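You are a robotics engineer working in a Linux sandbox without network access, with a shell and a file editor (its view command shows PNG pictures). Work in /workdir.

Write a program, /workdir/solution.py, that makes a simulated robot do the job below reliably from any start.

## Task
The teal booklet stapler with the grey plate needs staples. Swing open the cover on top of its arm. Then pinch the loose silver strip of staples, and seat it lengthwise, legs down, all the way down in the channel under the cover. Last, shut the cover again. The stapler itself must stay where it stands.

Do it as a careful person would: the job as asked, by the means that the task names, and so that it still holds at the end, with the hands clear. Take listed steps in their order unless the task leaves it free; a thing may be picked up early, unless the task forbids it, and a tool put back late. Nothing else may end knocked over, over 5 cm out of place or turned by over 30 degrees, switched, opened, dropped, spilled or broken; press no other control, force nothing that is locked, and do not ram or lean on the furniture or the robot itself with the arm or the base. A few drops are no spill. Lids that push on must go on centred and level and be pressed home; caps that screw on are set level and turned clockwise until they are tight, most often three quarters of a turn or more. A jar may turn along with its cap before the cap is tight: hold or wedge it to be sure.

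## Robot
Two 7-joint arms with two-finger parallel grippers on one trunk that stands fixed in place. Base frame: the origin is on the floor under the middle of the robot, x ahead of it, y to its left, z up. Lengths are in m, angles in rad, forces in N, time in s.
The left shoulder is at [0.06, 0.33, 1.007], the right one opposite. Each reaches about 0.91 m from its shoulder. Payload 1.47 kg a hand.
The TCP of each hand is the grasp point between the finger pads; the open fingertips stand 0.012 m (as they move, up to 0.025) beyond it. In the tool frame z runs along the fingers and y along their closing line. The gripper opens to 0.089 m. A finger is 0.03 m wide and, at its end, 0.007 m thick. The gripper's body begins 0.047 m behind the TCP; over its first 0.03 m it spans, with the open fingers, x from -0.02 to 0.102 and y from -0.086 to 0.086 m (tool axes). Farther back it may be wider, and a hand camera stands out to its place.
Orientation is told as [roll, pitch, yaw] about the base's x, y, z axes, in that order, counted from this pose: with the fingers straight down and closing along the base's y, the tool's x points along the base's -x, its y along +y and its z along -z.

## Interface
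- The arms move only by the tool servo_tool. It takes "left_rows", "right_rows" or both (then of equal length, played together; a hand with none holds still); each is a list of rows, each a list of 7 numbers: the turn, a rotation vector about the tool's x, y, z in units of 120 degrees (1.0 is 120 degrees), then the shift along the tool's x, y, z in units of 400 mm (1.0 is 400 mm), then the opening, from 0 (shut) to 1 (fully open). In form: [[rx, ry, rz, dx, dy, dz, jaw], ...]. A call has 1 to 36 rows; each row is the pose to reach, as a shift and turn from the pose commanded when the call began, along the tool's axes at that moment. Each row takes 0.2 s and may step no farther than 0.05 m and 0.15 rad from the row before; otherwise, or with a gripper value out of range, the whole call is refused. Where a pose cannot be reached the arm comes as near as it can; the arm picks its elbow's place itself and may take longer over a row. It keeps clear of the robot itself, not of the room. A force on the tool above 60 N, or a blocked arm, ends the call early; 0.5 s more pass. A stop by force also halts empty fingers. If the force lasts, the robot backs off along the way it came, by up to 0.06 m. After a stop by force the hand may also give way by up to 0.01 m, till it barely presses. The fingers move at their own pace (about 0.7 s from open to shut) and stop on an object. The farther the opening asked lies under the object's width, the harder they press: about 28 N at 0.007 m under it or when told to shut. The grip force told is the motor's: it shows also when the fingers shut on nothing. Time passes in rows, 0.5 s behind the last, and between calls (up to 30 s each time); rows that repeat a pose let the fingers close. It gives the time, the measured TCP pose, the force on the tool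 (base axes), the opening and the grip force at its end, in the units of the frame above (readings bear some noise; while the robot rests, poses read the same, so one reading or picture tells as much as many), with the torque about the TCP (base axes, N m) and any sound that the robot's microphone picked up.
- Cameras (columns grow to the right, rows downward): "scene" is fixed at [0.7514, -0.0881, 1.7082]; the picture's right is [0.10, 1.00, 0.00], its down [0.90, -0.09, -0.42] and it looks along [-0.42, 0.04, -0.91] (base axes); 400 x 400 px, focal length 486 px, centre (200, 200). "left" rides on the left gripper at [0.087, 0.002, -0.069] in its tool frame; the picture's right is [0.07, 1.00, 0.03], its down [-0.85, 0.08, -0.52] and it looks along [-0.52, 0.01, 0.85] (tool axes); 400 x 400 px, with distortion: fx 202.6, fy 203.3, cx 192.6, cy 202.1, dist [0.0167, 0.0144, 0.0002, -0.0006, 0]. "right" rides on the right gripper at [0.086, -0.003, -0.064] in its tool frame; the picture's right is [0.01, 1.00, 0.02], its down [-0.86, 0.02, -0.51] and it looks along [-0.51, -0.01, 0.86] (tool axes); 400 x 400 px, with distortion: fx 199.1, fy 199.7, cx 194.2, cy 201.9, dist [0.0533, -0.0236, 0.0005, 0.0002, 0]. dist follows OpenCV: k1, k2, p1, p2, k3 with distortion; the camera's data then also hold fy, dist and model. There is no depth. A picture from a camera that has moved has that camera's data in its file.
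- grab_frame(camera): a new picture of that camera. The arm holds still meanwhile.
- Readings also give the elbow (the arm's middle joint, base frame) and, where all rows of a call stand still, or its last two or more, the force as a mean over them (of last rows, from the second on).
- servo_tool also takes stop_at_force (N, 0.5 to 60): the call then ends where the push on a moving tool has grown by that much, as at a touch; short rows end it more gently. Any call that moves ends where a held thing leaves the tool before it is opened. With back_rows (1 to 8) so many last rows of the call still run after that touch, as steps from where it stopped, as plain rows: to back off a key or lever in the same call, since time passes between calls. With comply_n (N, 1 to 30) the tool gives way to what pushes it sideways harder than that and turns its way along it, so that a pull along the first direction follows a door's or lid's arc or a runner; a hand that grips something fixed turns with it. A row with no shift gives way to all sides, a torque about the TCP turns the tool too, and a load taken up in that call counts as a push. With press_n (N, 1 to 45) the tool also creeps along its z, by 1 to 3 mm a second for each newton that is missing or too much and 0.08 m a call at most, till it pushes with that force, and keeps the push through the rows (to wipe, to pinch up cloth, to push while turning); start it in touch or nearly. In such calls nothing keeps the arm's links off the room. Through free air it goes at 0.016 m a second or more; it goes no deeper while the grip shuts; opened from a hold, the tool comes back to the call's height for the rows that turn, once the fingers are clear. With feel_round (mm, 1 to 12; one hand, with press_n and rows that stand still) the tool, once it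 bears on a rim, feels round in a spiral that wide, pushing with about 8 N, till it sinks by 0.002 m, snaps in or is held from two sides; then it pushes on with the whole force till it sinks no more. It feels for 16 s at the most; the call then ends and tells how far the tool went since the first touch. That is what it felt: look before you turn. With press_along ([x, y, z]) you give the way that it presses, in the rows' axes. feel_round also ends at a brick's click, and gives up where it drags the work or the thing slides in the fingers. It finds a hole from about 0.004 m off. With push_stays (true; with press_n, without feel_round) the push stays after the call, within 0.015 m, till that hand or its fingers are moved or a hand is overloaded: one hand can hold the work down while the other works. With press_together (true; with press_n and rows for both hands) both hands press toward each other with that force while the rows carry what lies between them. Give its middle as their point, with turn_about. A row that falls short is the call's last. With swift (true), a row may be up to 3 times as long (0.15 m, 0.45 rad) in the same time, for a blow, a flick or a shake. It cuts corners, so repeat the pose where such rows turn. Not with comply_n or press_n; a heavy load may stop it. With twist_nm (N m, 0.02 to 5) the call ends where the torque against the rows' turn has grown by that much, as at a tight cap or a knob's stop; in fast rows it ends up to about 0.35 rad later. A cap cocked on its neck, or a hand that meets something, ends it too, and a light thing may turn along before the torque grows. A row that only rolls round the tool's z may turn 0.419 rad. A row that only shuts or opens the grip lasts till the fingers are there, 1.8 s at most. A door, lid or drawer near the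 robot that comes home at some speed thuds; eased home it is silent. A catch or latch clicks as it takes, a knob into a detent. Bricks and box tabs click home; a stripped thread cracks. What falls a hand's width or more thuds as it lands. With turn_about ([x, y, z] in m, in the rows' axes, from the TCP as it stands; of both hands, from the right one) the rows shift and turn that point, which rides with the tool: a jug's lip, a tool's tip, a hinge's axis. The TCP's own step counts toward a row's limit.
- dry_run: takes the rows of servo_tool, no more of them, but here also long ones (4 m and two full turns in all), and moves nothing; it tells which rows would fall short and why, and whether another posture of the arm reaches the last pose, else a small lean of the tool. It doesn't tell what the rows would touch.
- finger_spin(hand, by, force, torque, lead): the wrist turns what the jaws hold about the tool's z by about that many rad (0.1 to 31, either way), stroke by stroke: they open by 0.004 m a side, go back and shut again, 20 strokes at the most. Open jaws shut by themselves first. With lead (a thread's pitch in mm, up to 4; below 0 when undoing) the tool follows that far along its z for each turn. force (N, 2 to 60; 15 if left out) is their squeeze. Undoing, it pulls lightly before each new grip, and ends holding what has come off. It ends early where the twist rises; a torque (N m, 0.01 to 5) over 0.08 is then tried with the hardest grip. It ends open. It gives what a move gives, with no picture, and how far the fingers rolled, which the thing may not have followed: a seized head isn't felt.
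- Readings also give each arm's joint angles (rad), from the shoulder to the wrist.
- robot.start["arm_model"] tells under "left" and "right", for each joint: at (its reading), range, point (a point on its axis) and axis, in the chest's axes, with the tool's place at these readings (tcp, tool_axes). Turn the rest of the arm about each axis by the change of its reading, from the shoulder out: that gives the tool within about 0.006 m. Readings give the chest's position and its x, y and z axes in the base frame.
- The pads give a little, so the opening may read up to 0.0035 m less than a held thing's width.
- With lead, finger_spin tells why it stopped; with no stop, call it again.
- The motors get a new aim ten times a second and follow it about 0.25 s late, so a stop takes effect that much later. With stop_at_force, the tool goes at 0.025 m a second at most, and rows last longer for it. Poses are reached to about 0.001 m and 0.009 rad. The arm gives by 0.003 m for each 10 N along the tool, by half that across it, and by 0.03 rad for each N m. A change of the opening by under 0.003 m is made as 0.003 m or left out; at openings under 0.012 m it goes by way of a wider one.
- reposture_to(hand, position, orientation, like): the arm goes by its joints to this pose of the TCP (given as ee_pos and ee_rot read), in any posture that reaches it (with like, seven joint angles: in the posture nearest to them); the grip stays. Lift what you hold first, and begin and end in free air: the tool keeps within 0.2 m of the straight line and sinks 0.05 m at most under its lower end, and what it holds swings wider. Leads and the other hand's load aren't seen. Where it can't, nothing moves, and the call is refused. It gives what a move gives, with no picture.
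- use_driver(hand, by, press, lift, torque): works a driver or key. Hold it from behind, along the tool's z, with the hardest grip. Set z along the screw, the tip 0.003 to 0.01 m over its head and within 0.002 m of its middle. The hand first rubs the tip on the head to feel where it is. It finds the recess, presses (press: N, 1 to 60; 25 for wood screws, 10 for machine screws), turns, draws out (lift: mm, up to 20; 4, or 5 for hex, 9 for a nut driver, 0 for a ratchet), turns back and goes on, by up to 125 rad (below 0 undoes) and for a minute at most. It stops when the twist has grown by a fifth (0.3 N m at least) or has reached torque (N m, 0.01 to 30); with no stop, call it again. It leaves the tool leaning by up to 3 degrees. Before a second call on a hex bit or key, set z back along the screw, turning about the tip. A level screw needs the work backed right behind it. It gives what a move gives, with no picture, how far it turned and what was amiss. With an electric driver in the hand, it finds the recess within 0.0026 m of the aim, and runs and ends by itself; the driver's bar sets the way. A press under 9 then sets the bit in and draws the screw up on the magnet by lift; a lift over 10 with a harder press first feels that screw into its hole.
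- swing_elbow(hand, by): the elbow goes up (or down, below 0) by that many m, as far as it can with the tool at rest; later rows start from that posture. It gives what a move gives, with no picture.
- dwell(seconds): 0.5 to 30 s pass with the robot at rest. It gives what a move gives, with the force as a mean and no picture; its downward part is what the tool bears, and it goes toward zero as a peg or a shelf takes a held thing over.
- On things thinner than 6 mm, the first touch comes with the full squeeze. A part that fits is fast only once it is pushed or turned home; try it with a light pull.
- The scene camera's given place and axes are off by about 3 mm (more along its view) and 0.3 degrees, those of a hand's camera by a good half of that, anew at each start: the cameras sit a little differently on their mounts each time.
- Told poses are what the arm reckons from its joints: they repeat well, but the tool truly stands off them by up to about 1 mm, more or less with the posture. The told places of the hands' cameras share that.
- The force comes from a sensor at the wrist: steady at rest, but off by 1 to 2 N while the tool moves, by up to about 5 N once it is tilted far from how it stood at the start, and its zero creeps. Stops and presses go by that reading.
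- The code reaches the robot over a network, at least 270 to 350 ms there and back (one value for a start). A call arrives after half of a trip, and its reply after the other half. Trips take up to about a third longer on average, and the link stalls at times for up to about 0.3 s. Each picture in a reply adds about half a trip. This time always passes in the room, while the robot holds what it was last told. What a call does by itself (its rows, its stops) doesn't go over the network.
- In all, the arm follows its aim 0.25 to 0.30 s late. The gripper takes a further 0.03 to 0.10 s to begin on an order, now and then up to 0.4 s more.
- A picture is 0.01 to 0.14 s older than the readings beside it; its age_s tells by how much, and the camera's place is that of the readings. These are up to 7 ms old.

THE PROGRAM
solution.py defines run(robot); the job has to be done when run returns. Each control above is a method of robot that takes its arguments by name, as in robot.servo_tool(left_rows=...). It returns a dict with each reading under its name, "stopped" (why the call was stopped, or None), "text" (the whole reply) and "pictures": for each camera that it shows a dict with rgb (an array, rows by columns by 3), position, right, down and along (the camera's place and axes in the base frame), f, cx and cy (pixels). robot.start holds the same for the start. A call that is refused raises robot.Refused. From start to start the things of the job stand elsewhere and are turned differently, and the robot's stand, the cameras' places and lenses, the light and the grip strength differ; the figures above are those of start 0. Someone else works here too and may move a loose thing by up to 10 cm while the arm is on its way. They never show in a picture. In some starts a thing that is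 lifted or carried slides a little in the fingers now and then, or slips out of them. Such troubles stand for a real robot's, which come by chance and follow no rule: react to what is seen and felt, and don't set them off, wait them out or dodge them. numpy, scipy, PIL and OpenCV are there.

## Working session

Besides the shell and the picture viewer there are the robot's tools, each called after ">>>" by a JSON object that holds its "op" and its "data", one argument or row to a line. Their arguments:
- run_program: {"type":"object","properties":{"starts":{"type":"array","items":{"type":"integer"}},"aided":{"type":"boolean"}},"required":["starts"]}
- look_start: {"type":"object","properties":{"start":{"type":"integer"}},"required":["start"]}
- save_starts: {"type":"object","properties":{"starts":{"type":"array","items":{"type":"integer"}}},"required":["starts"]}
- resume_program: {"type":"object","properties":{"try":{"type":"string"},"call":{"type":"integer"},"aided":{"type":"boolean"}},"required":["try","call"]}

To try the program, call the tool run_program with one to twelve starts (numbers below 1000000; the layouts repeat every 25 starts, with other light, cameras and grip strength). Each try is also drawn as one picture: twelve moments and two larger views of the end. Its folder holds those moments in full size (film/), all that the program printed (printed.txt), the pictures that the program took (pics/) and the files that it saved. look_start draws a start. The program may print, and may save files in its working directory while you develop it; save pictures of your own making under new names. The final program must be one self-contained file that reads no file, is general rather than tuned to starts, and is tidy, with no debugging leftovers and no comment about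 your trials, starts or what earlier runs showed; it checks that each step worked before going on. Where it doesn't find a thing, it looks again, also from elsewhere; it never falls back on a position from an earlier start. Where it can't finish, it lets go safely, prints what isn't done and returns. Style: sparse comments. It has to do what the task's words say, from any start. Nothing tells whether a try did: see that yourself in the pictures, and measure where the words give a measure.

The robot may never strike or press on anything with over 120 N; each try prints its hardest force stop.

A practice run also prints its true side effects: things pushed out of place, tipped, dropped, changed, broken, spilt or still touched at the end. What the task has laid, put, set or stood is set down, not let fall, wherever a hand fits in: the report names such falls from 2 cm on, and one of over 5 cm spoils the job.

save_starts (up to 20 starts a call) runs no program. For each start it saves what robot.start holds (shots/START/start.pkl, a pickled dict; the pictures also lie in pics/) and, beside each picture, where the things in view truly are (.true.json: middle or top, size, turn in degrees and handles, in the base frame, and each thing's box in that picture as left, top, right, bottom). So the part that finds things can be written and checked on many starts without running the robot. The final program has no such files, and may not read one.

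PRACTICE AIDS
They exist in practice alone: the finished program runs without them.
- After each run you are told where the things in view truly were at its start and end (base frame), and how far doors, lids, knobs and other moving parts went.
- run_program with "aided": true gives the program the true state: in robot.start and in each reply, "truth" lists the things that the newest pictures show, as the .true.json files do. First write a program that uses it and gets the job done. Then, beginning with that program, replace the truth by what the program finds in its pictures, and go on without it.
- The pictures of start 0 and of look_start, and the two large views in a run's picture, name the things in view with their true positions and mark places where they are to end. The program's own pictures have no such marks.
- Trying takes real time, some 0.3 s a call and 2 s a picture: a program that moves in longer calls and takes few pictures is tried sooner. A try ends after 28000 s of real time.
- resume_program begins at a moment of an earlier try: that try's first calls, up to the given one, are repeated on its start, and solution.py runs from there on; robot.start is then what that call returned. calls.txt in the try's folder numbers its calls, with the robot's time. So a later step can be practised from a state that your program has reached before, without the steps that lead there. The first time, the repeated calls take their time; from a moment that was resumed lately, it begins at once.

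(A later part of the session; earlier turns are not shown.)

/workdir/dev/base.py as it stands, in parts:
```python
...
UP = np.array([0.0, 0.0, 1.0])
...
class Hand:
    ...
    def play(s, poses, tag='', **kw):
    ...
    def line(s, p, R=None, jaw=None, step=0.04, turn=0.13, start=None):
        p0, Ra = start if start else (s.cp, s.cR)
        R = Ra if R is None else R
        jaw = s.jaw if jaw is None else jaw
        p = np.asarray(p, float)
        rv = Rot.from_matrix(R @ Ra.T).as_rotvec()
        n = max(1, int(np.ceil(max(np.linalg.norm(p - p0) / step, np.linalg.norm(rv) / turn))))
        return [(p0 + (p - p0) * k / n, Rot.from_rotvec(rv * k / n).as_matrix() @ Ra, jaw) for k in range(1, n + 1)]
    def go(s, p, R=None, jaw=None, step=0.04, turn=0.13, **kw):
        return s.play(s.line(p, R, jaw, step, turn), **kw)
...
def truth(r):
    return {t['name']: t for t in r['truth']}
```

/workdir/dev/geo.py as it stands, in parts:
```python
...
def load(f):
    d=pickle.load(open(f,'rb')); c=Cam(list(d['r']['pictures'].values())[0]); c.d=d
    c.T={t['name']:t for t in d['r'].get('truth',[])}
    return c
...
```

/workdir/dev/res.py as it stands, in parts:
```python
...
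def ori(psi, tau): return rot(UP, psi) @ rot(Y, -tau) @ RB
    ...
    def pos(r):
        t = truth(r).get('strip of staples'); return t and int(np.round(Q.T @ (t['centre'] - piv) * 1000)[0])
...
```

>>> {"op": "resume_program", "data": {
  "try": "033_start3",
  "call": 39,
  "aided": true
}}

```text
start 3: the program ran to its end; ended at 80 s after 4 calls; force stops 0; side effects: staples a1 is still touched; picture: runs/041_start3/film.png
truly, at the start (base frame, m): stapler cover middle [0.502, 0.011, 0.869], turned to -0.0 degrees (shut 0.0, open 100.0); strip of staples middle [0.465, 0.22, 0.808], turned 164.0 degrees; stapler magazine top [0.511, 0.012, 0.852], turned 93.0 degrees; stapler arm middle [0.511, 0.012, 0.851], turned to -0.0 degrees (shut 0.0, open 11.0); tumbler middle [0.555, -0.251, 0.851], turned 178.0 degrees
truly, at the end (base frame, m): stapler cover middle [0.402, 0.004, 0.928], turned to 95.0 degrees (shut 0.0, open 100.0); strip of staples middle [0.461, 0.009, 0.845], turned -178.0 degrees; stapler magazine top [0.511, 0.01, 0.852], turned 93.0 degrees; stapler arm middle [0.511, 0.01, 0.851], turned to -0.0 degrees (shut 0.0, open 11.0); booklet stapler middle [0.542, 0.012, 0.836], turned 93.0 degrees; tumbler middle [0.555, -0.251, 0.851], turned 178.0 degrees; tag punch middle [0.763, -0.137, 0.83], turned -75.0 degrees; pencil middle [0.806, 0.156, 0.808], turned -15.0 degrees; pencil middle [0.833, 0.119, 0.808], turned -15.0 degrees; pencil middle [0.786, 0.223, 0.808], turned -3.0 degrees; treat pouch middle [0.716, 0.348, 0.809]
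truly, parts that move: stapler cover turns from 0 (shut) to 100 (open) degrees: -0 at the start, -0 to 95 on the way, 95 at the end; stapler arm turns from 0 (shut) to 11 (open) degrees: -0 at the start, -0 to -0 on the way, -0 at the end
rim [113.6   0.8  -7.3] [0.4 0.4 0.5] 0.0127 rel [37.7 -1.4 -9.7] [-0.8  0.1  4.1] 0.0 34 95.0
```

```bash
cd /workdir && cat > dev/ex24.py <<'E'
    L.jaw = 0
    def lean(x, z, t):
        G = ori(yaw, inc - D(t)); return piv + Q @ [x, -0.001, z] - G @ [0.015, 0, 0.0255], G
    L.go(*lean(0.053, -0.005, 10)); L.play([(L.cp, L.cR, 0)] * 3, tag='zero'); print()
    for t, dz in ((10, 0.0003), (10, 0.001), (10, 0.003), (0, 0.001), (0, 0.003)):
        x = (dry() or 34) / 1000 + (0.012 if t else 0.024)
        L.go(*lean(x, -0.006, t))
        L.go(*lean(x, -0.016, t), step=0.001, stop_at_force=2, tag='touch')
        p = L.cp - dz * Q[:, 2]; L.go(p)
        for k in (1, 2):
            r = L.play(L.line(p + k * 0.006 * Q[:, 0], step=0.002) + [(p + k * 0.006 * Q[:, 0], L.cR, 0)] * 3, tag='drag'); print(pos(r), end=' ')
        print(pos(L.go(L.cp + 0.007 * UP)), truth(r)['stapler cover']['now'])
E
cat dev/base.py dev/res.py dev/ex24.py > solution.py
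```

```text
(no output)
```

>>> {"op": "resume_program", "data": {
  "try": "041_start3",
  "call": 43,
  "aided": true
}}

```text
start 3: the program ran to its end; ended at 133 s after 38 calls; force stops 0; side effects: the hand isn't clear of stapler cover; picture: runs/042_start3/film.png
truly, at the start (base frame, m): stapler cover middle [0.502, 0.011, 0.869], turned to -0.0 degrees (shut 0.0, open 100.0); strip of staples middle [0.465, 0.22, 0.808], turned 164.0 degrees; stapler magazine top [0.511, 0.012, 0.852], turned 93.0 degrees; stapler arm middle [0.511, 0.012, 0.851], turned to -0.0 degrees (shut 0.0, open 11.0); tumbler middle [0.555, -0.251, 0.851], turned 178.0 degrees
truly, at the end (base frame, m): stapler cover middle [0.385, 0.004, 0.925], turned to 100.0 degrees (shut 0.0, open 100.0); strip of staples middle [0.445, 0.009, 0.844], turned -177.0 degrees; stapler magazine top [0.501, 0.01, 0.852], turned 93.0 degrees; stapler arm middle [0.501, 0.01, 0.851], turned to -0.0 degrees (shut 0.0, open 11.0); booklet stapler middle [0.532, 0.012, 0.836], turned 93.0 degrees; tumbler middle [0.555, -0.251, 0.851], turned 178.0 degrees; tag punch middle [0.763, -0.137, 0.83], turned -75.0 degrees; pencil middle [0.806, 0.156, 0.808], turned -15.0 degrees; pencil middle [0.833, 0.119, 0.808], turned -15.0 degrees; pencil middle [0.786, 0.223, 0.808], turned -3.0 degrees; treat pouch middle [0.716, 0.348, 0.809]
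truly, parts that move: stapler cover turns from 0 (shut) to 100 (open) degrees: -0 at the start, -0 to 100 on the way, 100 at the end; stapler arm turns from 0 (shut) to 11 (open) degrees: -0 at the start, -0 to -0 on the way, -0 at the end
zero [39.1  0.3 -4.1] [0.  0.1 0.1] 0.0 
touch [26.5  0.1 -9.3] [-0.   0.1  0.8] 0.0 drag [33.2 -0.4 -9.6] [ 0.3 -0.   1.3] 0.0 29 drag [39.1 -0.1 -9.4] [-0.   0.   1.5] 0.0 29 29 97.9
touch [26.6 -1.  -9.6] [0.1 0.1 0.2] 0.0 drag [33.4 -1.2 -9.6] [-0.3  0.2  2.8] 0.0 29 drag [38.8 -1.6 -9.7] [-1.1 -0.3  4. ] 0.0 29 29 98.0
touch [26.8 -1.  -9.5] [-0.1  0.1  0.8] 0.0 drag [32.2 -2.7 -9.8] [-1.7 -0.2  5.1] 0.0 29 drag [38.4 -2.9 -9.8] [-2.  -0.1  5.7] 0.0 29 29 98.3
touch [37.6 -1.1 -8.1] [ 2.  -0.5  0. ] 0.0 drag [43.3 -0.8 -9. ] [ 0.2 -0.   0.2] 0.0 24 drag [48.8 -1.3 -8.9] [ 0.2 -0.1 -0.2] 0.0 24 24 100.0
touch [33.1 -1.4 -9.3] [1.7 0.5 0.6] 0.0 drag [ 37.9  -2.4 -10.3] [-1.3  0.3  4.6] 0.0 18 drag [ 43.6  -2.8 -10.1] [-1.4 -0.2  5. ] 0.0 18 18 100.0
```

```bash
cd /workdir && ls && ls dev runs | head -150 && cat dev/base.py
```

```text
dev
pics
runs
shots
solution.py
start0
dev:
all_left.png
all_right.png
all_scene.png
base.py
crop.py
ex1.py
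ex10.py
ex11.py
ex12.py
ex13.py
ex14.py
ex15.py
ex16.py
ex17.py
ex18.py
ex19.py
ex2.py
ex20.py
ex21.py
ex22.py
ex23.py
ex24.py
ex3.py
ex4.py
ex5.py
ex6.py
ex7.py
ex8.py
ex9.py
geo.py
head.py
lay.py
m.png
mid.py
mont.py
pk.py
plan.py
res.py
summ.py
summ2.py
t1.py

runs:
003_start0
004_start0
007_start3
008_start3
009_start3
010_start21
010_start4
010_start7
010_start9
011_start3
012_start21
013_start3
014_start3
015_start3
016_start3
017_start3
018_start3
019_start3
020_start0
020_start1
020_start14
020_start19
020_start2
020_start25
020_start26
020_start8
021_start25
022_start1
023_start3
024_start3
025_start25
026_start25
027_start3
028_start25
029_start25
030_start3
031_start10
032_start16
033_start11
033_start2
033_start28
033_start3
033_start4
033_start5
033_start53
033_start9
034_start3
035_start3
036_start3
037_start3
038_start3
039_start3
040_start28
041_start3
042_start3
import pickle
import numpy as np
import cv2
from scipy.spatial.transform import Rotation as Rot
np.set_printoptions(suppress=True, precision=4, linewidth=200)

R0 = np.diag([-1.0, 1.0, -1.0])
UP = np.array([0.0, 0.0, 1.0])
Y = np.array([0.0, 1.0, 0.0])

def rot(axis, ang):
    return Rot.from_rotvec(np.asarray(axis, float) / np.linalg.norm(axis) * ang).as_matrix()

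class Hand:
    def __init__(s, robot, name):
        s.robot, s.name = robot, name
        s.jaw = min(1.0, robot.start[name + '_opening'] / 0.0889)
        s.shoulder = np.array([0.06, 0.33 if name == 'left' else -0.33, 1.007])
        s.read(robot.start)
        s.cp, s.cR = s.p.copy(), s.R.copy()
    def margin(s, p, R):
        d = p - 0.247 * R[:, 2] - s.shoulder
        a = d @ R[:, 2]
        return 0.649 - np.hypot(a, np.linalg.norm(d - a * R[:, 2]) - 0.076)
    def read(s, r):
        s.last = r
        s.p = np.array(r[s.name + '_ee_pos'], float)
        s.R = Rot.from_euler('xyz', r[s.name + '_ee_rot']).as_matrix() @ R0
        s.f = np.array(r[s.name + '_wrist_force'], float)
        s.tq = np.array(r[s.name + '_ft_torque'], float)
        s.opening = r[s.name + '_opening']
    def rows(s, poses):
        out = []
        for p, R, jaw in poses:
            rv = Rot.from_matrix(s.cR.T @ R).as_rotvec() / np.radians(120)
            out.append([*map(float, rv), *map(float, s.cR.T @ (p - s.cp) / 0.4), float(jaw)])
        return out
    def play(s, poses, tag='', **kw):
        for i in range(0, len(poses), 36):
            part = poses[i:i + 36]
            r = s.robot.servo_tool(**{s.name + '_rows': s.rows(part)}, **kw)
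            s.read(r)
            s.cp, s.cR, s.jaw = part[-1]
            s.log(r, tag)
            if r['stopped'] or 'out of reach' in r['text']:
                pass
                s.cp, s.cR = s.p.copy(), s.R.copy()
                break
        return r
    def log(s, r, tag=''):
        print(tag, s.name[0], 't', r['time'], 'p', s.p, 'e', np.round((s.p - s.cp) * 1000, 1), 're', np.round(Rot.from_matrix(s.R @ s.cR.T).as_rotvec(), 3), 'f', s.f, 'tq', s.tq, 'op', s.opening, r[s.name + '_gripper_force'], 'm %.3f' % s.margin(s.p, s.R))
        for l in r['text'].split('\n'):
            if not l.startswith(('time', 'left_', 'right_', 'chest', 'left joints', 'right joints')):
                print('    TEXT', l)
    def line(s, p, R=None, jaw=None, step=0.04, turn=0.13, start=None):
        p0, Ra = start if start else (s.cp, s.cR)
        R = Ra if R is None else R
        jaw = s.jaw if jaw is None else jaw
        p = np.asarray(p, float)
        rv = Rot.from_matrix(R @ Ra.T).as_rotvec()
        n = max(1, int(np.ceil(max(np.linalg.norm(p - p0) / step, np.linalg.norm(rv) / turn))))
        return [(p0 + (p - p0) * k / n, Rot.from_rotvec(rv * k / n).as_matrix() @ Ra, jaw) for k in range(1, n + 1)]
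    def go(s, p, R=None, jaw=None, step=0.04, turn=0.13, **kw):
        return s.play(s.line(p, R, jaw, step, turn), **kw)
    def grip(s, w, **kw):
        return s.play([(s.cp, s.cR, w / 0.0889)], **kw)
    def snap(s, tag, cam=None):
        r = s.robot.grab_frame(camera=cam or s.name)
        pickle.dump(dict(r=r, p=s.p, R=s.R, op=s.opening), open(tag + '.pkl', 'wb'))
        return r

def truth(r):
    return {t['name']: t for t in r['truth']}
```

```bash
cd /workdir && cat dev/head.py dev/mid.py dev/ex17.py; cat dev/res.py; cat dev/geo.py
```

```text
RB = np.diag([1.0, -1.0, -1.0])
D = np.radians
def ori(psi, tau): return rot(UP, psi) @ rot(Y, -tau) @ RB
def wrap(a): return (a + np.pi) % (2 * np.pi) - np.pi
def path(h, p, psi, tau, jaw=None, n=None, step=0.04):
    p = np.asarray(p, float); jaw = h.jaw if jaw is None else jaw
    n = n or max(1, int(np.ceil(max(np.linalg.norm(p - h.cp) / step, np.hypot(psi - h.psi, tau - h.tau) / 0.125))))
    out = [(h.cp + (p - h.cp) * k / n, ori(h.psi + (psi - h.psi) * k / n, h.tau + (tau - h.tau) * k / n), jaw) for k in range(1, n + 1)]
    h.psi, h.tau = psi, tau
    return out
def mv(h, p, psi=None, tau=None, jaw=None, step=0.04, **kw):
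    return h.play(path(h, p, h.psi if psi is None else psi, h.tau if tau is None else tau, jaw, step=step), **kw)
def both(robot, L, H, a, b, n):
    A, B = path(L, *a, n=n), path(H, *b, n=n)
    r = robot.servo_tool(left_rows=L.rows(A), right_rows=H.rows(B))
    for h, P in ((L, A), (H, B)):
        h.read(r); h.cp, h.cR, h.jaw = P[-1]; h.log(r, 'both')


import sys
def run(robot):
    out = sys.stdout; sys.stdout = open('log.txt', 'w')
    try: main(robot, out)
    finally: sys.stdout.close(); sys.stdout = out
def main(robot, out):
    T = truth(robot.start)
    L, H = Hand(robot, 'left'), Hand(robot, 'right')
    L.psi, H.psi, L.tau, H.tau = -np.pi, np.pi, 0, 0
    def snap(h, tag, cam=None):
        r = h.snap(tag, cam); T.update(truth(r)); return r
    both(robot, L, H, ([0.40, 0.19, 1.15], -np.pi, 0), ([0.40, -0.21, 1.15], np.pi, 0), 7)
    both(robot, L, H, ([0.52, 0.19, 1.15], 0, D(20)), ([0.52, -0.21, 1.15], 0, D(20)), 24)
    snap(L, 'a'); snap(H, 'b')
    c = T['stapler cover']
    piv = np.array(c['pivot']); h = np.array(c['handles'][0])
    yaw = np.arctan2(*(h - piv)[1::-1]); S = rot(UP, yaw); a0 = D(c['now']); inc = D(11)
    Q = S @ rot(Y, -inc)

    park = {L: [0.36, 0.42, 1.16], H: [0.36, -0.42, 1.16]}
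    def at(a, back=0.0):
        tau = D(35) + max(0, a - D(55)) * 0.75
        R = ori(yaw, tau)
        return piv + S @ rot(Y, -a - inc) @ [0.135, 0, 0] - (back + 0.017) * R[:, 2], R, tau
    def swing(a, b, dn=0.06, **kw):
        n = max(2, int(abs(b - a) / dn) + 1)
        r = H.play([(*at(x)[:2], H.jaw) for x in np.linspace(a, b, n + 1)[1:]] + [(*at(b)[:2], H.jaw)] * 2, tag='sw%.1f' % np.degrees(b), **kw)
        H.tau = at(b)[2]; return r
    RH = rot(S[:, 0], -D(22)) @ ori(yaw + D(15), 0)
    q = piv + S @ [0.17, 0.045, -0.037] - 0.0257 * RH[:, 2]
    def hold():
        L.go(q + S @ [-0.08, 0.06, 0.26], RH, jaw=0); L.go(q + 0.015 * UP)
        L.go(q - 0.015 * UP, step=0.002, stop_at_force=3, tag='holdtouch'); L.go(L.cp - 0.007 * UP, step=0.002, tag='hold')
    def unhold():
        L.go(q + 0.03 * UP); L.go(q + S @ [-0.08, 0.06, 0.26]); L.go(park[L], ori(0, 0)); L.psi = L.tau = 0
    mv(H, park[H], 0, D(20)); hold()
    mv(H, piv + S @ [0.0, -0.03, 0.28], yaw, D(35))
    mv(H, at(a0, 0.04)[0], yaw, at(a0)[2], jaw=0.52)
    mv(H, at(a0)[0], step=0.015); H.grip(0.026, tag='grip')
    a = a0; fs = []
    if a0 < 0.02:
        for b in D(np.arange(0.7, 12, 0.7)):
            r = swing(a, b); a = b; fs.append(float(H.f[2]))
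            if 'click' in r['text'] or H.f[2] > min(fs) + 2: break
    swing(a, D(96))
    print('hold', L.f, 'catch', fs, 'hinge', H.f, file=out)
    H.grip(0.05); mv(H, at(D(96), 0.04)[0])
    mv(H, H.cp + 0.12 * UP); mv(H, park[H], 0, 0)
    unhold()
    P = L
    def clear(p):
        return min([np.linalg.norm(np.subtract(t['centre'], p)[:2]) - 0.5 * max(t['size'][:2]) for n, t in T.items() if 'stapl' not in n and 'foot_top_z' in t and t['size'][2] > 0.05] + [0.12])
    hs = [0.27, 0.08, 0.012]; it = 0
    while hs:
        hh = hs.pop(0)
        st = T['strip of staples']; sc = np.array(st['centre']); table = st['foot_top_z'][0]
        az = np.arctan2(*(sc - P.shoulder)[1::-1])
        opts = [az + wrap(D(st['yaw'] + k) - az) for k in (0, 180)]
        psi = max(opts, key=lambda q: clear(sc + rot(UP, q) @ [0.09, 0, 0]) - 0.015 * abs(q - az) - (abs(q - az) > 2.6)) if it == 0 else min(opts, key=lambda q: abs(q - P.psi))
        tip = np.array([*sc[:2], table + hh + 0.0257])
        while P.margin(tip, ori(psi, 0)) < 0.008: tip -= rot(UP, az) @ [0.005, 0, 0]
        mv(P, tip, psi, 0, jaw=1.0 if hh > 0.02 else 0.36); snap(P, 'p%d' % it); it += 1
        if np.linalg.norm(T['strip of staples']['centre'] - sc) > 0.003:
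            mv(P, [*P.cp[:2], max(P.cp[2], table + 0.1)]); hs = [0.08, 0.012]; print('moved', hh, file=out)
    mv(P, P.cp - 0.03 * UP, step=0.0015, stop_at_force=2, tag='touch')
    mv(P, P.cp + 0.0025 * UP)
    P.grip(0.008, tag='grip')
    mv(P, P.cp + 0.025 * UP, step=0.01); snap(P, 'ph')
    R = ori(yaw, inc)
    over = lambda hh, x=0.108: np.array(T['stapler cover']['pivot']) + Q @ [x, 0, -0.007] - (hh + 0.0257) * R[:, 2]
    blocked = min(clear(P.cp + (over(0) - P.cp) * s) for s in np.linspace(0, 1, 20)) < 0.115
    z = table + (0.22 if blocked else 0.125)
    mv(P, [*P.cp[:2], z], tag='up')
    mv(P, [*over(0.05)[:2], z], yaw, inc + D(5), tag='carry')
    if P.opening < 0.0115: print('lost', file=out); return
    mv(P, over(0.03), yaw, inc); snap(P, 'h1')
    def pos(r):
        t = truth(r).get('strip of staples'); return t and int(np.round(Q.T @ np.subtract(t['centre'], T['stapler cover']['pivot']) * 1000)[0])
    dry = lambda: pos(robot.dry_run(left_rows=[[0, 0, 0, 0, 0, 0, 0.5]]))
    mv(P, over(0.02), yaw + D(90), 0); L.go(over(0.008), rot(Q[:, 2], D(90)) @ R)
    L.go(over(-0.005), step=0.001, stop_at_force=2); snap(L, 'd')
    p = L.cp.copy(); res = []
    for dz in (0, 0.002, 0.002):
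        L.go(p + dz * Q[:, 2])
        res.append([pos(L.grip(0.03)), pos(L.go(p - 0.01 * Q[:, 0])), pos(L.go(p + 0.012 * Q[:, 0], step=0.004)), pos(L.go(p, step=0.004))])
        L.grip(0.008)
    print('cross', res, file=out)
    L.go(over(0.02)); L.go(over(0.02), R); P.psi, P.tau = yaw, inc
    mv(P, over(0.008))
    mv(P, over(-0.005), step=0.001, stop_at_force=2, tag='rim'); snap(P, 'h3')
    print(dry(), pos(P.grip(0.017)), [dry() for k in range(5)], pos(robot.dwell(seconds=20)), file=out)
    mv(P, over(0.02), step=0.01); mv(P, over(0.05), jaw=1.0); snap(P, 'r2')

RB = np.diag([1.0, -1.0, -1.0]); D = np.radians
def ori(psi, tau): return rot(UP, psi) @ rot(Y, -tau) @ RB
def run(robot):
    L, H = Hand(robot, 'left'), Hand(robot, 'right'); L.jaw = 0.008 / 0.0889
    L.log = lambda r, tag='': print(tag, np.round(Q.T @ (L.p + 0.0255 * L.R[:, 2] - piv) * 1000, 1), np.round(Q.T @ L.f, 1), L.opening, end=' ') if tag else None
    H.log = lambda r, tag='': print(tag, H.f, end=' ') if tag else None
    T = truth(L.snap('c'))
    c = T['stapler cover']; piv = np.array(c['pivot']); yaw = D((T.get('stapler magazine') or T['booklet stapler'])['yaw'] - 90); a0 = D(c['now'])
    S = rot(UP, yaw); inc = D(11); Q = S @ rot(Y, -inc); R = ori(yaw, inc)
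    def pos(r):
        t = truth(r).get('strip of staples'); return t and int(np.round(Q.T @ (t['centre'] - piv) * 1000)[0])
    dry = lambda: pos(robot.dry_run(left_rows=[[0, 0, 0, 0, 0, 0, 0.5]]))
    def watch(r, n=4): print(pos(r), [dry() for k in range(n)])
    tip = lambda x, z: piv + Q @ [x, 0, z] - 0.0255 * R[:, 2]
    def at(a, back=0.0):
        R = ori(yaw, D(35) + max(0, a - D(55)) * 0.75)
        return piv + S @ rot(Y, -a - inc) @ [0.135, 0, 0] - (back + 0.017) * R[:, 2], R
    def swing(a, b, dn=0.06, **kw):
        n = max(2, int(abs(b - a) / dn) + 1)
        return H.play([(*at(x), H.jaw) for x in np.linspace(a, b, n + 1)[1:]] + [(*at(b), H.jaw)] * 2, tag='sw%.1f' % np.degrees(b), **kw)
import pickle,numpy as np,cv2
from scipy.spatial.transform import Rotation as Rot
np.set_printoptions(suppress=True,precision=4,linewidth=200)
class Cam:
    def __init__(s,d):
        s.rgb=d['rgb']; s.o=np.array(d['position'],float)
        M=np.array([d['right'],d['down'],d['along']],float)
        u,_,v=np.linalg.svd(M); s.M=u@v
        s.K=np.array([[d['f'],0,d['cx']],[0,d.get('fy',d['f']),d['cy']],[0,0,1.]])
        s.dist=np.array(d.get('dist',np.zeros(5)),float)
    def proj(s,P):
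        q=(np.atleast_2d(P)-s.o)@s.M.T
        return cv2.projectPoints(q,np.zeros(3),np.zeros(3),s.K,s.dist)[0][:,0]
    def ray(s,uv):
        n=cv2.undistortPoints(np.array(uv,float).reshape(-1,1,2),s.K,s.dist)[:,0]
        d=np.c_[n,np.ones(len(n))]@s.M
        return d/np.linalg.norm(d,axis=1,keepdims=True)
    def onz(s,uv,z):
        d=s.ray(uv); return s.o+d*((z-s.o[2])/d[:,2])[:,None]
def load(f):
    d=pickle.load(open(f,'rb')); c=Cam(list(d['r']['pictures'].values())[0]); c.d=d
    c.T={t['name']:t for t in d['r'].get('truth',[])}
    return c
def tri(obs):
    A=np.zeros((3,3));b=np.zeros(3)
    for c,uv in obs:
        d=c.ray(uv)[0];P=np.eye(3)-np.outer(d,d);A+=P;b+=P@c.o
    X=np.linalg.solve(A,b)
    return X,[float(np.round(np.linalg.norm(c.proj(X)[0]-uv),1)) for c,uv in obs]
```

```bash
cd /workdir && cat dev/ex6.py | head -120; cat dev/ex20.py dev/ex24.py dev/pk.py dev/crop.py dev/mont.py; ls runs/033_start3 runs/010_start4; python3 -c "
import json;d=json.load(open('start0/pics/000_scene.json'));print(d)"; ls shots/0 shots/0/pics; cat shots/0/pics/*scene.true.json
```

```text
RB = np.diag([1.0, -1.0, -1.0])
D = np.radians
def ori(psi, tau): return rot(UP, psi) @ rot(Y, -tau) @ RB
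def wrap(a): return (a + np.pi) % (2 * np.pi) - np.pi
def path(h, p, psi, tau, jaw=None, n=None, step=0.04):
    p = np.asarray(p, float); jaw = h.jaw if jaw is None else jaw
    n = n or max(1, int(np.ceil(max(np.linalg.norm(p - h.cp) / step, np.hypot(psi - h.psi, tau - h.tau) / 0.125))))
    out = [(h.cp + (p - h.cp) * k / n, ori(h.psi + (psi - h.psi) * k / n, h.tau + (tau - h.tau) * k / n), jaw) for k in range(1, n + 1)]
    h.psi, h.tau = psi, tau
    return out
def mv(h, p, psi=None, tau=None, jaw=None, step=0.04, **kw):
    return h.play(path(h, p, h.psi if psi is None else psi, h.tau if tau is None else tau, jaw, step=step), **kw)
def both(robot, L, H, a, b, n):
    A, B = path(L, *a, n=n), path(H, *b, n=n)
    r = robot.servo_tool(left_rows=L.rows(A), right_rows=H.rows(B))
    for h, P in ((L, A), (H, B)):
        h.read(r); h.cp, h.cR, h.jaw = P[-1]; h.log(r, 'both')

def run(robot):
    T = truth(robot.start)
    L, H = Hand(robot, 'left'), Hand(robot, 'right')
    L.psi, H.psi, L.tau, H.tau = -np.pi, np.pi, 0, 0
    def snap(h, tag, cam=None):
        r = h.snap(tag, cam); T.update(truth(r)); return r
    both(robot, L, H, ([0.40, 0.19, 1.15], -np.pi, 0), ([0.40, -0.21, 1.15], np.pi, 0), 7)
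    both(robot, L, H, ([0.45, 0.19, 1.15], 0, 0), ([0.45, -0.21, 1.15], 0, 0), 22)
    k = 0
    for x, ys in ((0.52, np.linspace(0.0, 0.4, 6)), (0.60, np.linspace(0.4, 0.0, 6))):
        for y in ys:
            both(robot, L, H, ([x, y, 1.13], 0, D(20)), ([x, y - 0.4, 1.13], 0, D(20)), 6 if k == 0 else 2)
            snap(L, 'svl%02d' % k); snap(H, 'svr%02d' % k); k += 1
    c = T['stapler cover']
    piv = np.array(c['pivot']); h = np.array(c['handles'][0])
    yaw = np.arctan2(*(h - piv)[1::-1]); S = rot(UP, yaw); a0 = D(c['now']); inc = D(11)
    Q = S @ rot(Y, -inc)
    def show(tag):
        s = T['strip of staples']; c = T['stapler cover']
        print('##', tag, 'cover', c['now'], 'moved', (c['pivot'] - piv) * 1000, 'tilt', T['booklet stapler']['tilt'], 'strip', s['centre'], np.round(Q.T @ np.subtract(s['centre'], c['pivot']) * 1000, 1), s['yaw'], s['tilt'])
    park = {L: [0.36, 0.42, 1.16], H: [0.36, -0.42, 1.16]}
    mv(L, park[L], 0, 0)
    mv(H, piv + S @ [0.12, 0, 0.28], yaw, D(20))
    mv(H, piv + S @ [0.07, 0.0, 0.15], yaw - D(50), D(0)); snap(H, 'f0')
    mv(H, piv + S @ [0.07, 0.0, 0.15], yaw + D(50), D(10)); snap(H, 'f1')
    mv(H, piv + S @ [0.125, 0, 0.13], yaw, D(10)); snap(H, 'f2')
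    def at(a, back=0.0):
        tau = D(10) + max(0, a - D(35))
        R = ori(yaw, tau)
        return piv + S @ rot(Y, -a - inc) @ [0.135, 0, 0] - (back + 0.018) * R[:, 2], R, tau
    def swing(a, b, dn=0.06, **kw):
        n = max(4, int(abs(b - a) / dn) + 1)
        r = H.play([(*at(x)[:2], H.jaw) for x in np.linspace(a, b, n + 1)[1:]] + [(*at(b)[:2], H.jaw)] * 2, tag='sw%.1f' % np.degrees(b), **kw)
        H.tau = at(b)[2]
    mv(H, at(a0, 0.03)[0], yaw, at(a0)[2], jaw=0.55); snap(H, 'f3')
    mv(H, at(a0)[0], step=0.015); H.grip(0.029, tag='grip')
    a = a0
    if a0 < 0.02:
        for b in D([0.6, 1.0, 1.4, 1.8, 2.4, 4]):
            swing(a, b); a = b
        snap(H, 'c0'); show('unlatched')
    swing(a, D(96))
    H.grip(0.05); mv(H, at(D(96), 0.04)[0]); snap(H, 'c1'); show('open')
    mv(H, H.cp + 0.07 * UP)
    mv(H, piv + S @ [0.11, 0, 0.21], yaw, D(15)); snap(H, 'c2')
    mv(H, piv + S @ [0.07, 0, 0.21], yaw + D(50), D(10)); snap(H, 'c3')
    mv(H, [*H.cp[:2], 1.13], yaw, D(15))
    sc = np.array(T['strip of staples']['centre'])
    P = L if sc[1] > 0 else H
    if P is L: mv(H, park[H], 0, 0)
    snap(P, 'sc1', 'scene')
    def clear(p):
        return min([np.linalg.norm(np.subtract(t['centre'], p)[:2]) - 0.5 * max(t['size'][:2]) for n, t in T.items() if 'stapl' not in n and 'foot_top_z' in t and t['size'][2] > 0.05] + [0.12])
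    def pick(tag, ends=False, tau=0):
        for it, hh in enumerate((0.30, 0.12, 0.04, 0.015)):
            st = T['strip of staples']; sc = np.array(st['centre']); table = st['foot_top_z'][0]
            az = np.arctan2(*(sc - P.shoulder)[1::-1])
            opts = [az + wrap(D(st['yaw'] + k + 90 * ends) - az) for k in (0, 180)]
            psi = max(opts, key=lambda q: clear(sc + rot(UP, q) @ [0.09, 0, 0]) * (not ends) - 0.015 * abs(q - az) - (abs(q - az) > 2.6)) if it == 0 else min(opts, key=lambda q: abs(q - P.psi))
            t = tau
            tip = np.array([*sc[:2], table + hh + 0.015 * np.sin(tau)])
            if it == 0:
                while P.margin(tip - 0.0257 * ori(psi, t)[:, 2], ori(psi, t)) < 0.015: tip -= rot(UP, az) @ [0.01, 0, 0]
            else:
                while P.margin(tip - 0.0257 * ori(psi, t)[:, 2], ori(psi, t)) < 0.005: tip -= rot(UP, az) @ [0.003, 0, 0]
            mv(P, tip - 0.0257 * ori(psi, t)[:, 2], psi, t, jaw=1.0 if it < 2 else (0.8 if ends else 0.36)); snap(P, tag + '%d' % it); show(tag)
        mv(P, P.cp - 0.03 * UP, step=0.0015, stop_at_force=2, tag='touch')
        mv(P, P.cp + (0.0055 if ends else 0.002) * UP)
        P.grip(0.049 if ends else 0.010, tag='grip'); snap(P, tag + 'g')
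        mv(P, P.cp + 0.025 * UP, step=0.01); snap(P, tag + 'h'); show('lifted')
        return table
    if P.margin(sc + 0.025 * UP, RB) < 0.015:
        table = pick('e', True, D(25))
        mv(P, [*(piv + S @ [0.28, -0.14, 0])[:2], P.cp[2]])
        mv(P, [*(piv + S @ [0.12, -0.14, 0])[:2], P.cp[2]])
        mv(P, P.cp - 0.04 * UP, step=0.0015, stop_at_force=2, tag='touch')
        P.grip(0.065); mv(P, P.cp + 0.2 * UP); snap(P, 'staged'); show('staged')
    table = pick('p')
    goal = piv + Q @ [0.085, 0, -0.007]
    R = ori(yaw, inc)
    over = lambda hh: goal - (hh + 0.0257) * R[:, 2]
    blocked = min(clear(P.cp + (goal - P.cp) * s) for s in np.linspace(0, 1, 20)) < 0.115
    z = table + (0.22 if blocked else 0.125)
    mv(P, [*P.cp[:2], z], tag='up')
    mv(P, [*over(0.05)[:2], z], yaw, inc + D(5), tag='carry'); snap(P, 'h0'); show('carried')
    if P.opening > 0.0115:
        mv(P, over(0.03), yaw, inc); snap(P, 'h1')
        goal = np.array(T['stapler cover']['pivot']) + Q @ [0.085, 0, -0.007]
        mv(P, over(0.008)); snap(P, 'h2'); show('over')
        mv(P, over(-0.005), step=0.001, stop_at_force=2, tag='rim'); snap(P, 'h3'); show('rim')
        P.grip(0.017); snap(P, 'r0'); show('rel')
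        mv(P, over(0.02), step=0.01); P.grip(0.07); snap(P, 'r1'); show('rel')
    mv(P, over(0.07), jaw=1.0); snap(P, 'r2'); show('rel')
    mv(P, piv + S @ [0.09, 0, 0.21], yaw, D(20))
    if P is L:
        mv(P, piv + S @ [0.05, 0, 0.29], yaw, D(20))
        mv(L, park[L], 0, 0)
        mv(H, piv + S @ [0.0, 0, 0.29], yaw, D(30))
    piv0 = piv; piv = np.array(T['stapler cover']['pivot']); a = D(T['stapler cover']['now'])
    mv(H, at(a, 0.04)[0] + 0.07 * UP, yaw, at(a)[2], jaw=0.55); snap(H, 'd0')
    mv(H, at(a, 0.04)[0]); mv(H, at(a)[0], step=0.015); H.grip(0.029, tag='grip')
    L.go(tip(0.11, 0.01), R)
    R = rot(Q[:, 2], D(90)) @ R
    L.go(tip(0.11, 0.002), R)
    L.go(tip(0.11, -0.02), step=0.001, stop_at_force=2); L.snap('d')
    p = L.cp.copy(); X = Q[:, 0]
    L.grip(0.036); L.go(p - 0.01 * Q[:, 2], step=0.001, stop_at_force=2); p0 = L.cp.copy()
    p = p0 + 0.0012 * Q[:, 2]
    for k in range(8):
        L.go(p + 0.012 * X, step=0.004); a = dry(); L.go(p, step=0.004)
        if dry() > a - 3: break
    watch(L.go(L.cp + 0.03 * UP), 2)
    L.go(piv + S @ [0.14, 0.16, 0.1], ori(yaw - D(60), D(25))); watch(L.snap('e'), 1)
    RH = ori(yaw, D(20))
    push = lambda a: piv + S @ rot(Y, -a - inc) @ [0.135, 0, 0.007] - RH @ [0.015, 0, 0.0257]
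    H.go(push(a0 + D(15)) + 0.1 * UP, RH, jaw=0); H.go(push(a0 + D(15))); H.go(push(a0 + D(5)))
    for k in range(12):
        r = H.go(push(a0 + D(4 - k)), step=0.0004); print(truth(r)['stapler cover']['now'], pos(r), end='; ')
    for k in range(6):
        r = H.go(push(a0 + D(-18 - 10 * k)), step=0.002); print(truth(r)['stapler cover']['now'], pos(r), end='; ')
    L.jaw = 0
    def lean(x, z, t):
        G = ori(yaw, inc - D(t)); return piv + Q @ [x, -0.001, z] - G @ [0.015, 0, 0.0255], G
    L.go(*lean(0.053, -0.005, 10)); L.play([(L.cp, L.cR, 0)] * 3, tag='zero'); print()
    for t, dz in ((10, 0.0003), (10, 0.001), (10, 0.003), (0, 0.001), (0, 0.003)):
        x = (dry() or 34) / 1000 + (0.012 if t else 0.024)
        L.go(*lean(x, -0.006, t))
        L.go(*lean(x, -0.016, t), step=0.001, stop_at_force=2, tag='touch')
        p = L.cp - dz * Q[:, 2]; L.go(p)
        for k in (1, 2):
            r = L.play(L.line(p + k * 0.006 * Q[:, 0], step=0.002) + [(p + k * 0.006 * Q[:, 0], L.cR, 0)] * 3, tag='drag'); print(pos(r), end=' ')
        print(pos(L.go(L.cp + 0.007 * UP)), truth(r)['stapler cover']['now'])
import sys,pickle
from PIL import Image,ImageDraw
out=sys.argv[1]; cols=int(sys.argv[2]); sc=float(sys.argv[3]); D=sys.argv[4]; fs=sys.argv[5:]
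w=int(400*sc)
im=Image.new('RGB',(cols*w,((len(fs)+cols-1)//cols)*w))
for i,f in enumerate(fs):
    d=pickle.load(open(D+'/'+f+'.pkl','rb'))
    a=Image.fromarray(list(d['r']['pictures'].values())[0]['rgb']).resize((w,w),Image.LANCZOS)
    ImageDraw.Draw(a).text((2,2),f,fill=(255,255,0))
    im.paste(a,((i%cols)*w,(i//cols)*w))
im.save(out)
import sys,pickle
from PIL import Image
import numpy as np
out=sys.argv[1]; sc=int(sys.argv[2]); g=float(sys.argv[3]); a=sys.argv[4:]
ims=[]
for i in range(0,len(a),5):
    if a[i].endswith('.pkl'): im=Image.fromarray(list(pickle.load(open(a[i],'rb'))['r']['pictures'].values())[0]['rgb'])
    else: im=Image.open(a[i]).convert('RGB')
    im=im.crop(tuple(map(int,a[i+1:i+5])))
    im=Image.fromarray((255*(np.asarray(im)/255.)**g).astype('uint8'))
    ims.append(im.resize((im.width*sc,im.height*sc),Image.BICUBIC))
o=Image.new('RGB',(sum(i.width for i in ims),max(i.height for i in ims)));x=0
for i in ims: o.paste(i,(x,0));x+=i.width
o.save(out)
import sys,glob
from PIL import Image,ImageDraw
out=sys.argv[1]; cols=int(sys.argv[2]); sc=float(sys.argv[3]); fs=sys.argv[4:]
w=int(400*sc)
im=Image.new('RGB',(cols*w,((len(fs)+cols-1)//cols)*w))
for i,f in enumerate(fs):
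    a=Image.open(f).convert('RGB').resize((w,w),Image.LANCZOS)
    ImageDraw.Draw(a).text((2,2),'/'.join(f.split('/')[-3:]),fill=(255,255,0))
    im.paste(a,((i%cols)*w,(i//cols)*w))
im.save(out)
runs/010_start4:
c0.pkl
calls.txt
f0.pkl
f1.pkl
f2.pkl
f3.pkl
film
film.png
log.txt
pics
printed.txt
solution.py
svl00.pkl
svl01.pkl
svl02.pkl
svl03.pkl
svl04.pkl
svl05.pkl
svl06.pkl
svl07.pkl
svl08.pkl
svl09.pkl
svl10.pkl
svl11.pkl
svr00.pkl
svr01.pkl
svr02.pkl
svr03.pkl
svr04.pkl
svr05.pkl
svr06.pkl
svr07.pkl
svr08.pkl
svr09.pkl
svr10.pkl
svr11.pkl

runs/033_start3:
a.pkl
b.pkl
calls.txt
d.pkl
film
film.png
h1.pkl
h3.pkl
log.txt
p0.pkl
p1.pkl
p2.pkl
ph.pkl
pics
printed.txt
r2.pkl
solution.py
{'position': [0.7514, -0.0881, 1.7082], 'right': [0.0963, 0.9954, 0.0], 'down': [0.9043, -0.0875, -0.4178], 'along': [-0.4158, 0.0402, -0.9085], 'f': 486.0, 'cx': 200.0, 'cy': 200.0, 'age_s': 0.098}
shots/0:
pics
start.pkl

shots/0/pics:
000_left.json
000_left.png
000_left.true.json
000_right.json
000_right.png
000_right.true.json
000_scene.json
000_scene.png
000_scene.true.json
{"time_s": 0.0, "things": [{"name": "stapler cover", "centre": [0.576, -0.078, 0.885], "handles": [[0.645, -0.077, 0.919]], "moves": "turns", "axis": [0.01, -1.0, 0.0], "pivot": [0.507, -0.079, 0.849], "now": 16.0, "shut_open": [0.0, 100.0], "box": [182, 270, 209, 348]}, {"name": "strip of staples", "centre": [0.545, 0.081, 0.804], "size": [0.052, 0.013, 0.006], "yaw": 35.0, "tilt": 0, "foot_top_z": [0.801, 0.807], "box": [266, 279, 290, 304]}, {"name": "stapler magazine", "top": [0.594, -0.078, 0.848], "size": [0.018, 0.09], "yaw": 91.0}, {"name": "book", "centre": [0.593, -0.373, 0.901], "size": [0.035, 0.14, 0.201], "yaw": -178.0, "tilt": 0, "foot_top_z": [0.801, 1.002], "box": [0, 302, 72, 356]}, {"name": "stapler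 arm", "centre": [0.594, -0.078, 0.848], "handles": [[0.629, -0.077, 0.878]], "moves": "turns", "axis": [-0.01, 1.0, 0.0], "pivot": [0.52, -0.078, 0.836], "now": -0.0, "shut_open": [0.0, 11.0], "box": [191, 347, 207, 357]}, {"name": "milk jug", "centre": [0.655, 0.26, 0.851], "size": [0.115, 0.075, 0.1], "yaw": 159.0, "tilt": 0, "foot_top_z": [0.801, 0.901], "handles": [[0.605, 0.279, 0.864]], "box": [369, 303, 400, 373]}]}
```

View /workdir/start0/pics/000_scene.png

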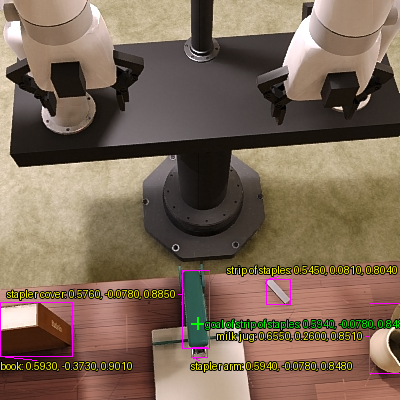

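```bash
cd /workdir && ls runs/010_start9 runs/010_start21 runs/010_start7 | tr '\n' ' '; python3 dev/pk.py dev/m.png 4 1 runs/010_start9 svl00 svl02 svl04 svr04 f0 f1 f2 f3 c1 c2 c3 p0 p1 p2 p3 pg
```

```text
runs/010_start21: c1.pkl c2.pkl c3.pkl calls.txt d0.pkl d1.pkl d2.pkl d3.pkl f0.pkl f1.pkl f2.pkl f3.pkl film film.png h0.pkl h1.pkl h2.pkl h3.pkl log.txt p0.pkl p1.pkl p2.pkl p3.pkl pg.pkl ph.pkl pics printed.txt r0.pkl r1.pkl r2.pkl sc1.pkl solution.py svl00.pkl svl01.pkl svl02.pkl svl03.pkl svl04.pkl svl05.pkl svl06.pkl svl07.pkl svl08.pkl svl09.pkl svl10.pkl svl11.pkl svr00.pkl svr01.pkl svr02.pkl svr03.pkl svr04.pkl svr05.pkl svr06.pkl svr07.pkl svr08.pkl svr09.pkl svr10.pkl svr11.pkl z0.pkl z1.pkl  runs/010_start7: c0.pkl c1.pkl c2.pkl c3.pkl calls.txt d0.pkl d1.pkl d2.pkl d3.pkl e0.pkl e1.pkl e2.pkl e3.pkl eg.pkl eh.pkl f0.pkl f1.pkl f2.pkl f3.pkl film film.png h0.pkl log.txt p0.pkl p1.pkl p2.pkl p3.pkl pg.pkl ph.pkl pics printed.txt r2.pkl sc1.pkl solution.py staged.pkl svl00.pkl svl01.pkl svl02.pkl svl03.pkl svl04.pkl svl05.pkl svl06.pkl svl07.pkl svl08.pkl svl09.pkl svl10.pkl svl11.pkl svr00.pkl svr01.pkl svr02.pkl svr03.pkl svr04.pkl svr05.pkl svr06.pkl svr07.pkl svr08.pkl svr09.pkl svr10.pkl svr11.pkl z0.pkl z1.pkl  runs/010_start9: c0.pkl c1.pkl c2.pkl c3.pkl calls.txt d0.pkl f0.pkl f1.pkl f2.pkl f3.pkl film film.png h0.pkl h1.pkl h2.pkl h3.pkl log.txt p0.pkl p1.pkl p2.pkl p3.pkl pg.pkl ph.pkl pics printed.txt r0.pkl r1.pkl r2.pkl sc1.pkl solution.py svl00.pkl svl01.pkl svl02.pkl svl03.pkl svl04.pkl svl05.pkl svl06.pkl svl07.pkl svl08.pkl svl09.pkl svl10.pkl svl11.pkl svr00.pkl svr01.pkl svr02.pkl svr03.pkl svr04.pkl svr05.pkl svr06.pkl svr07.pkl svr08.pkl svr09.pkl svr10.pkl svr11.pkl 
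```

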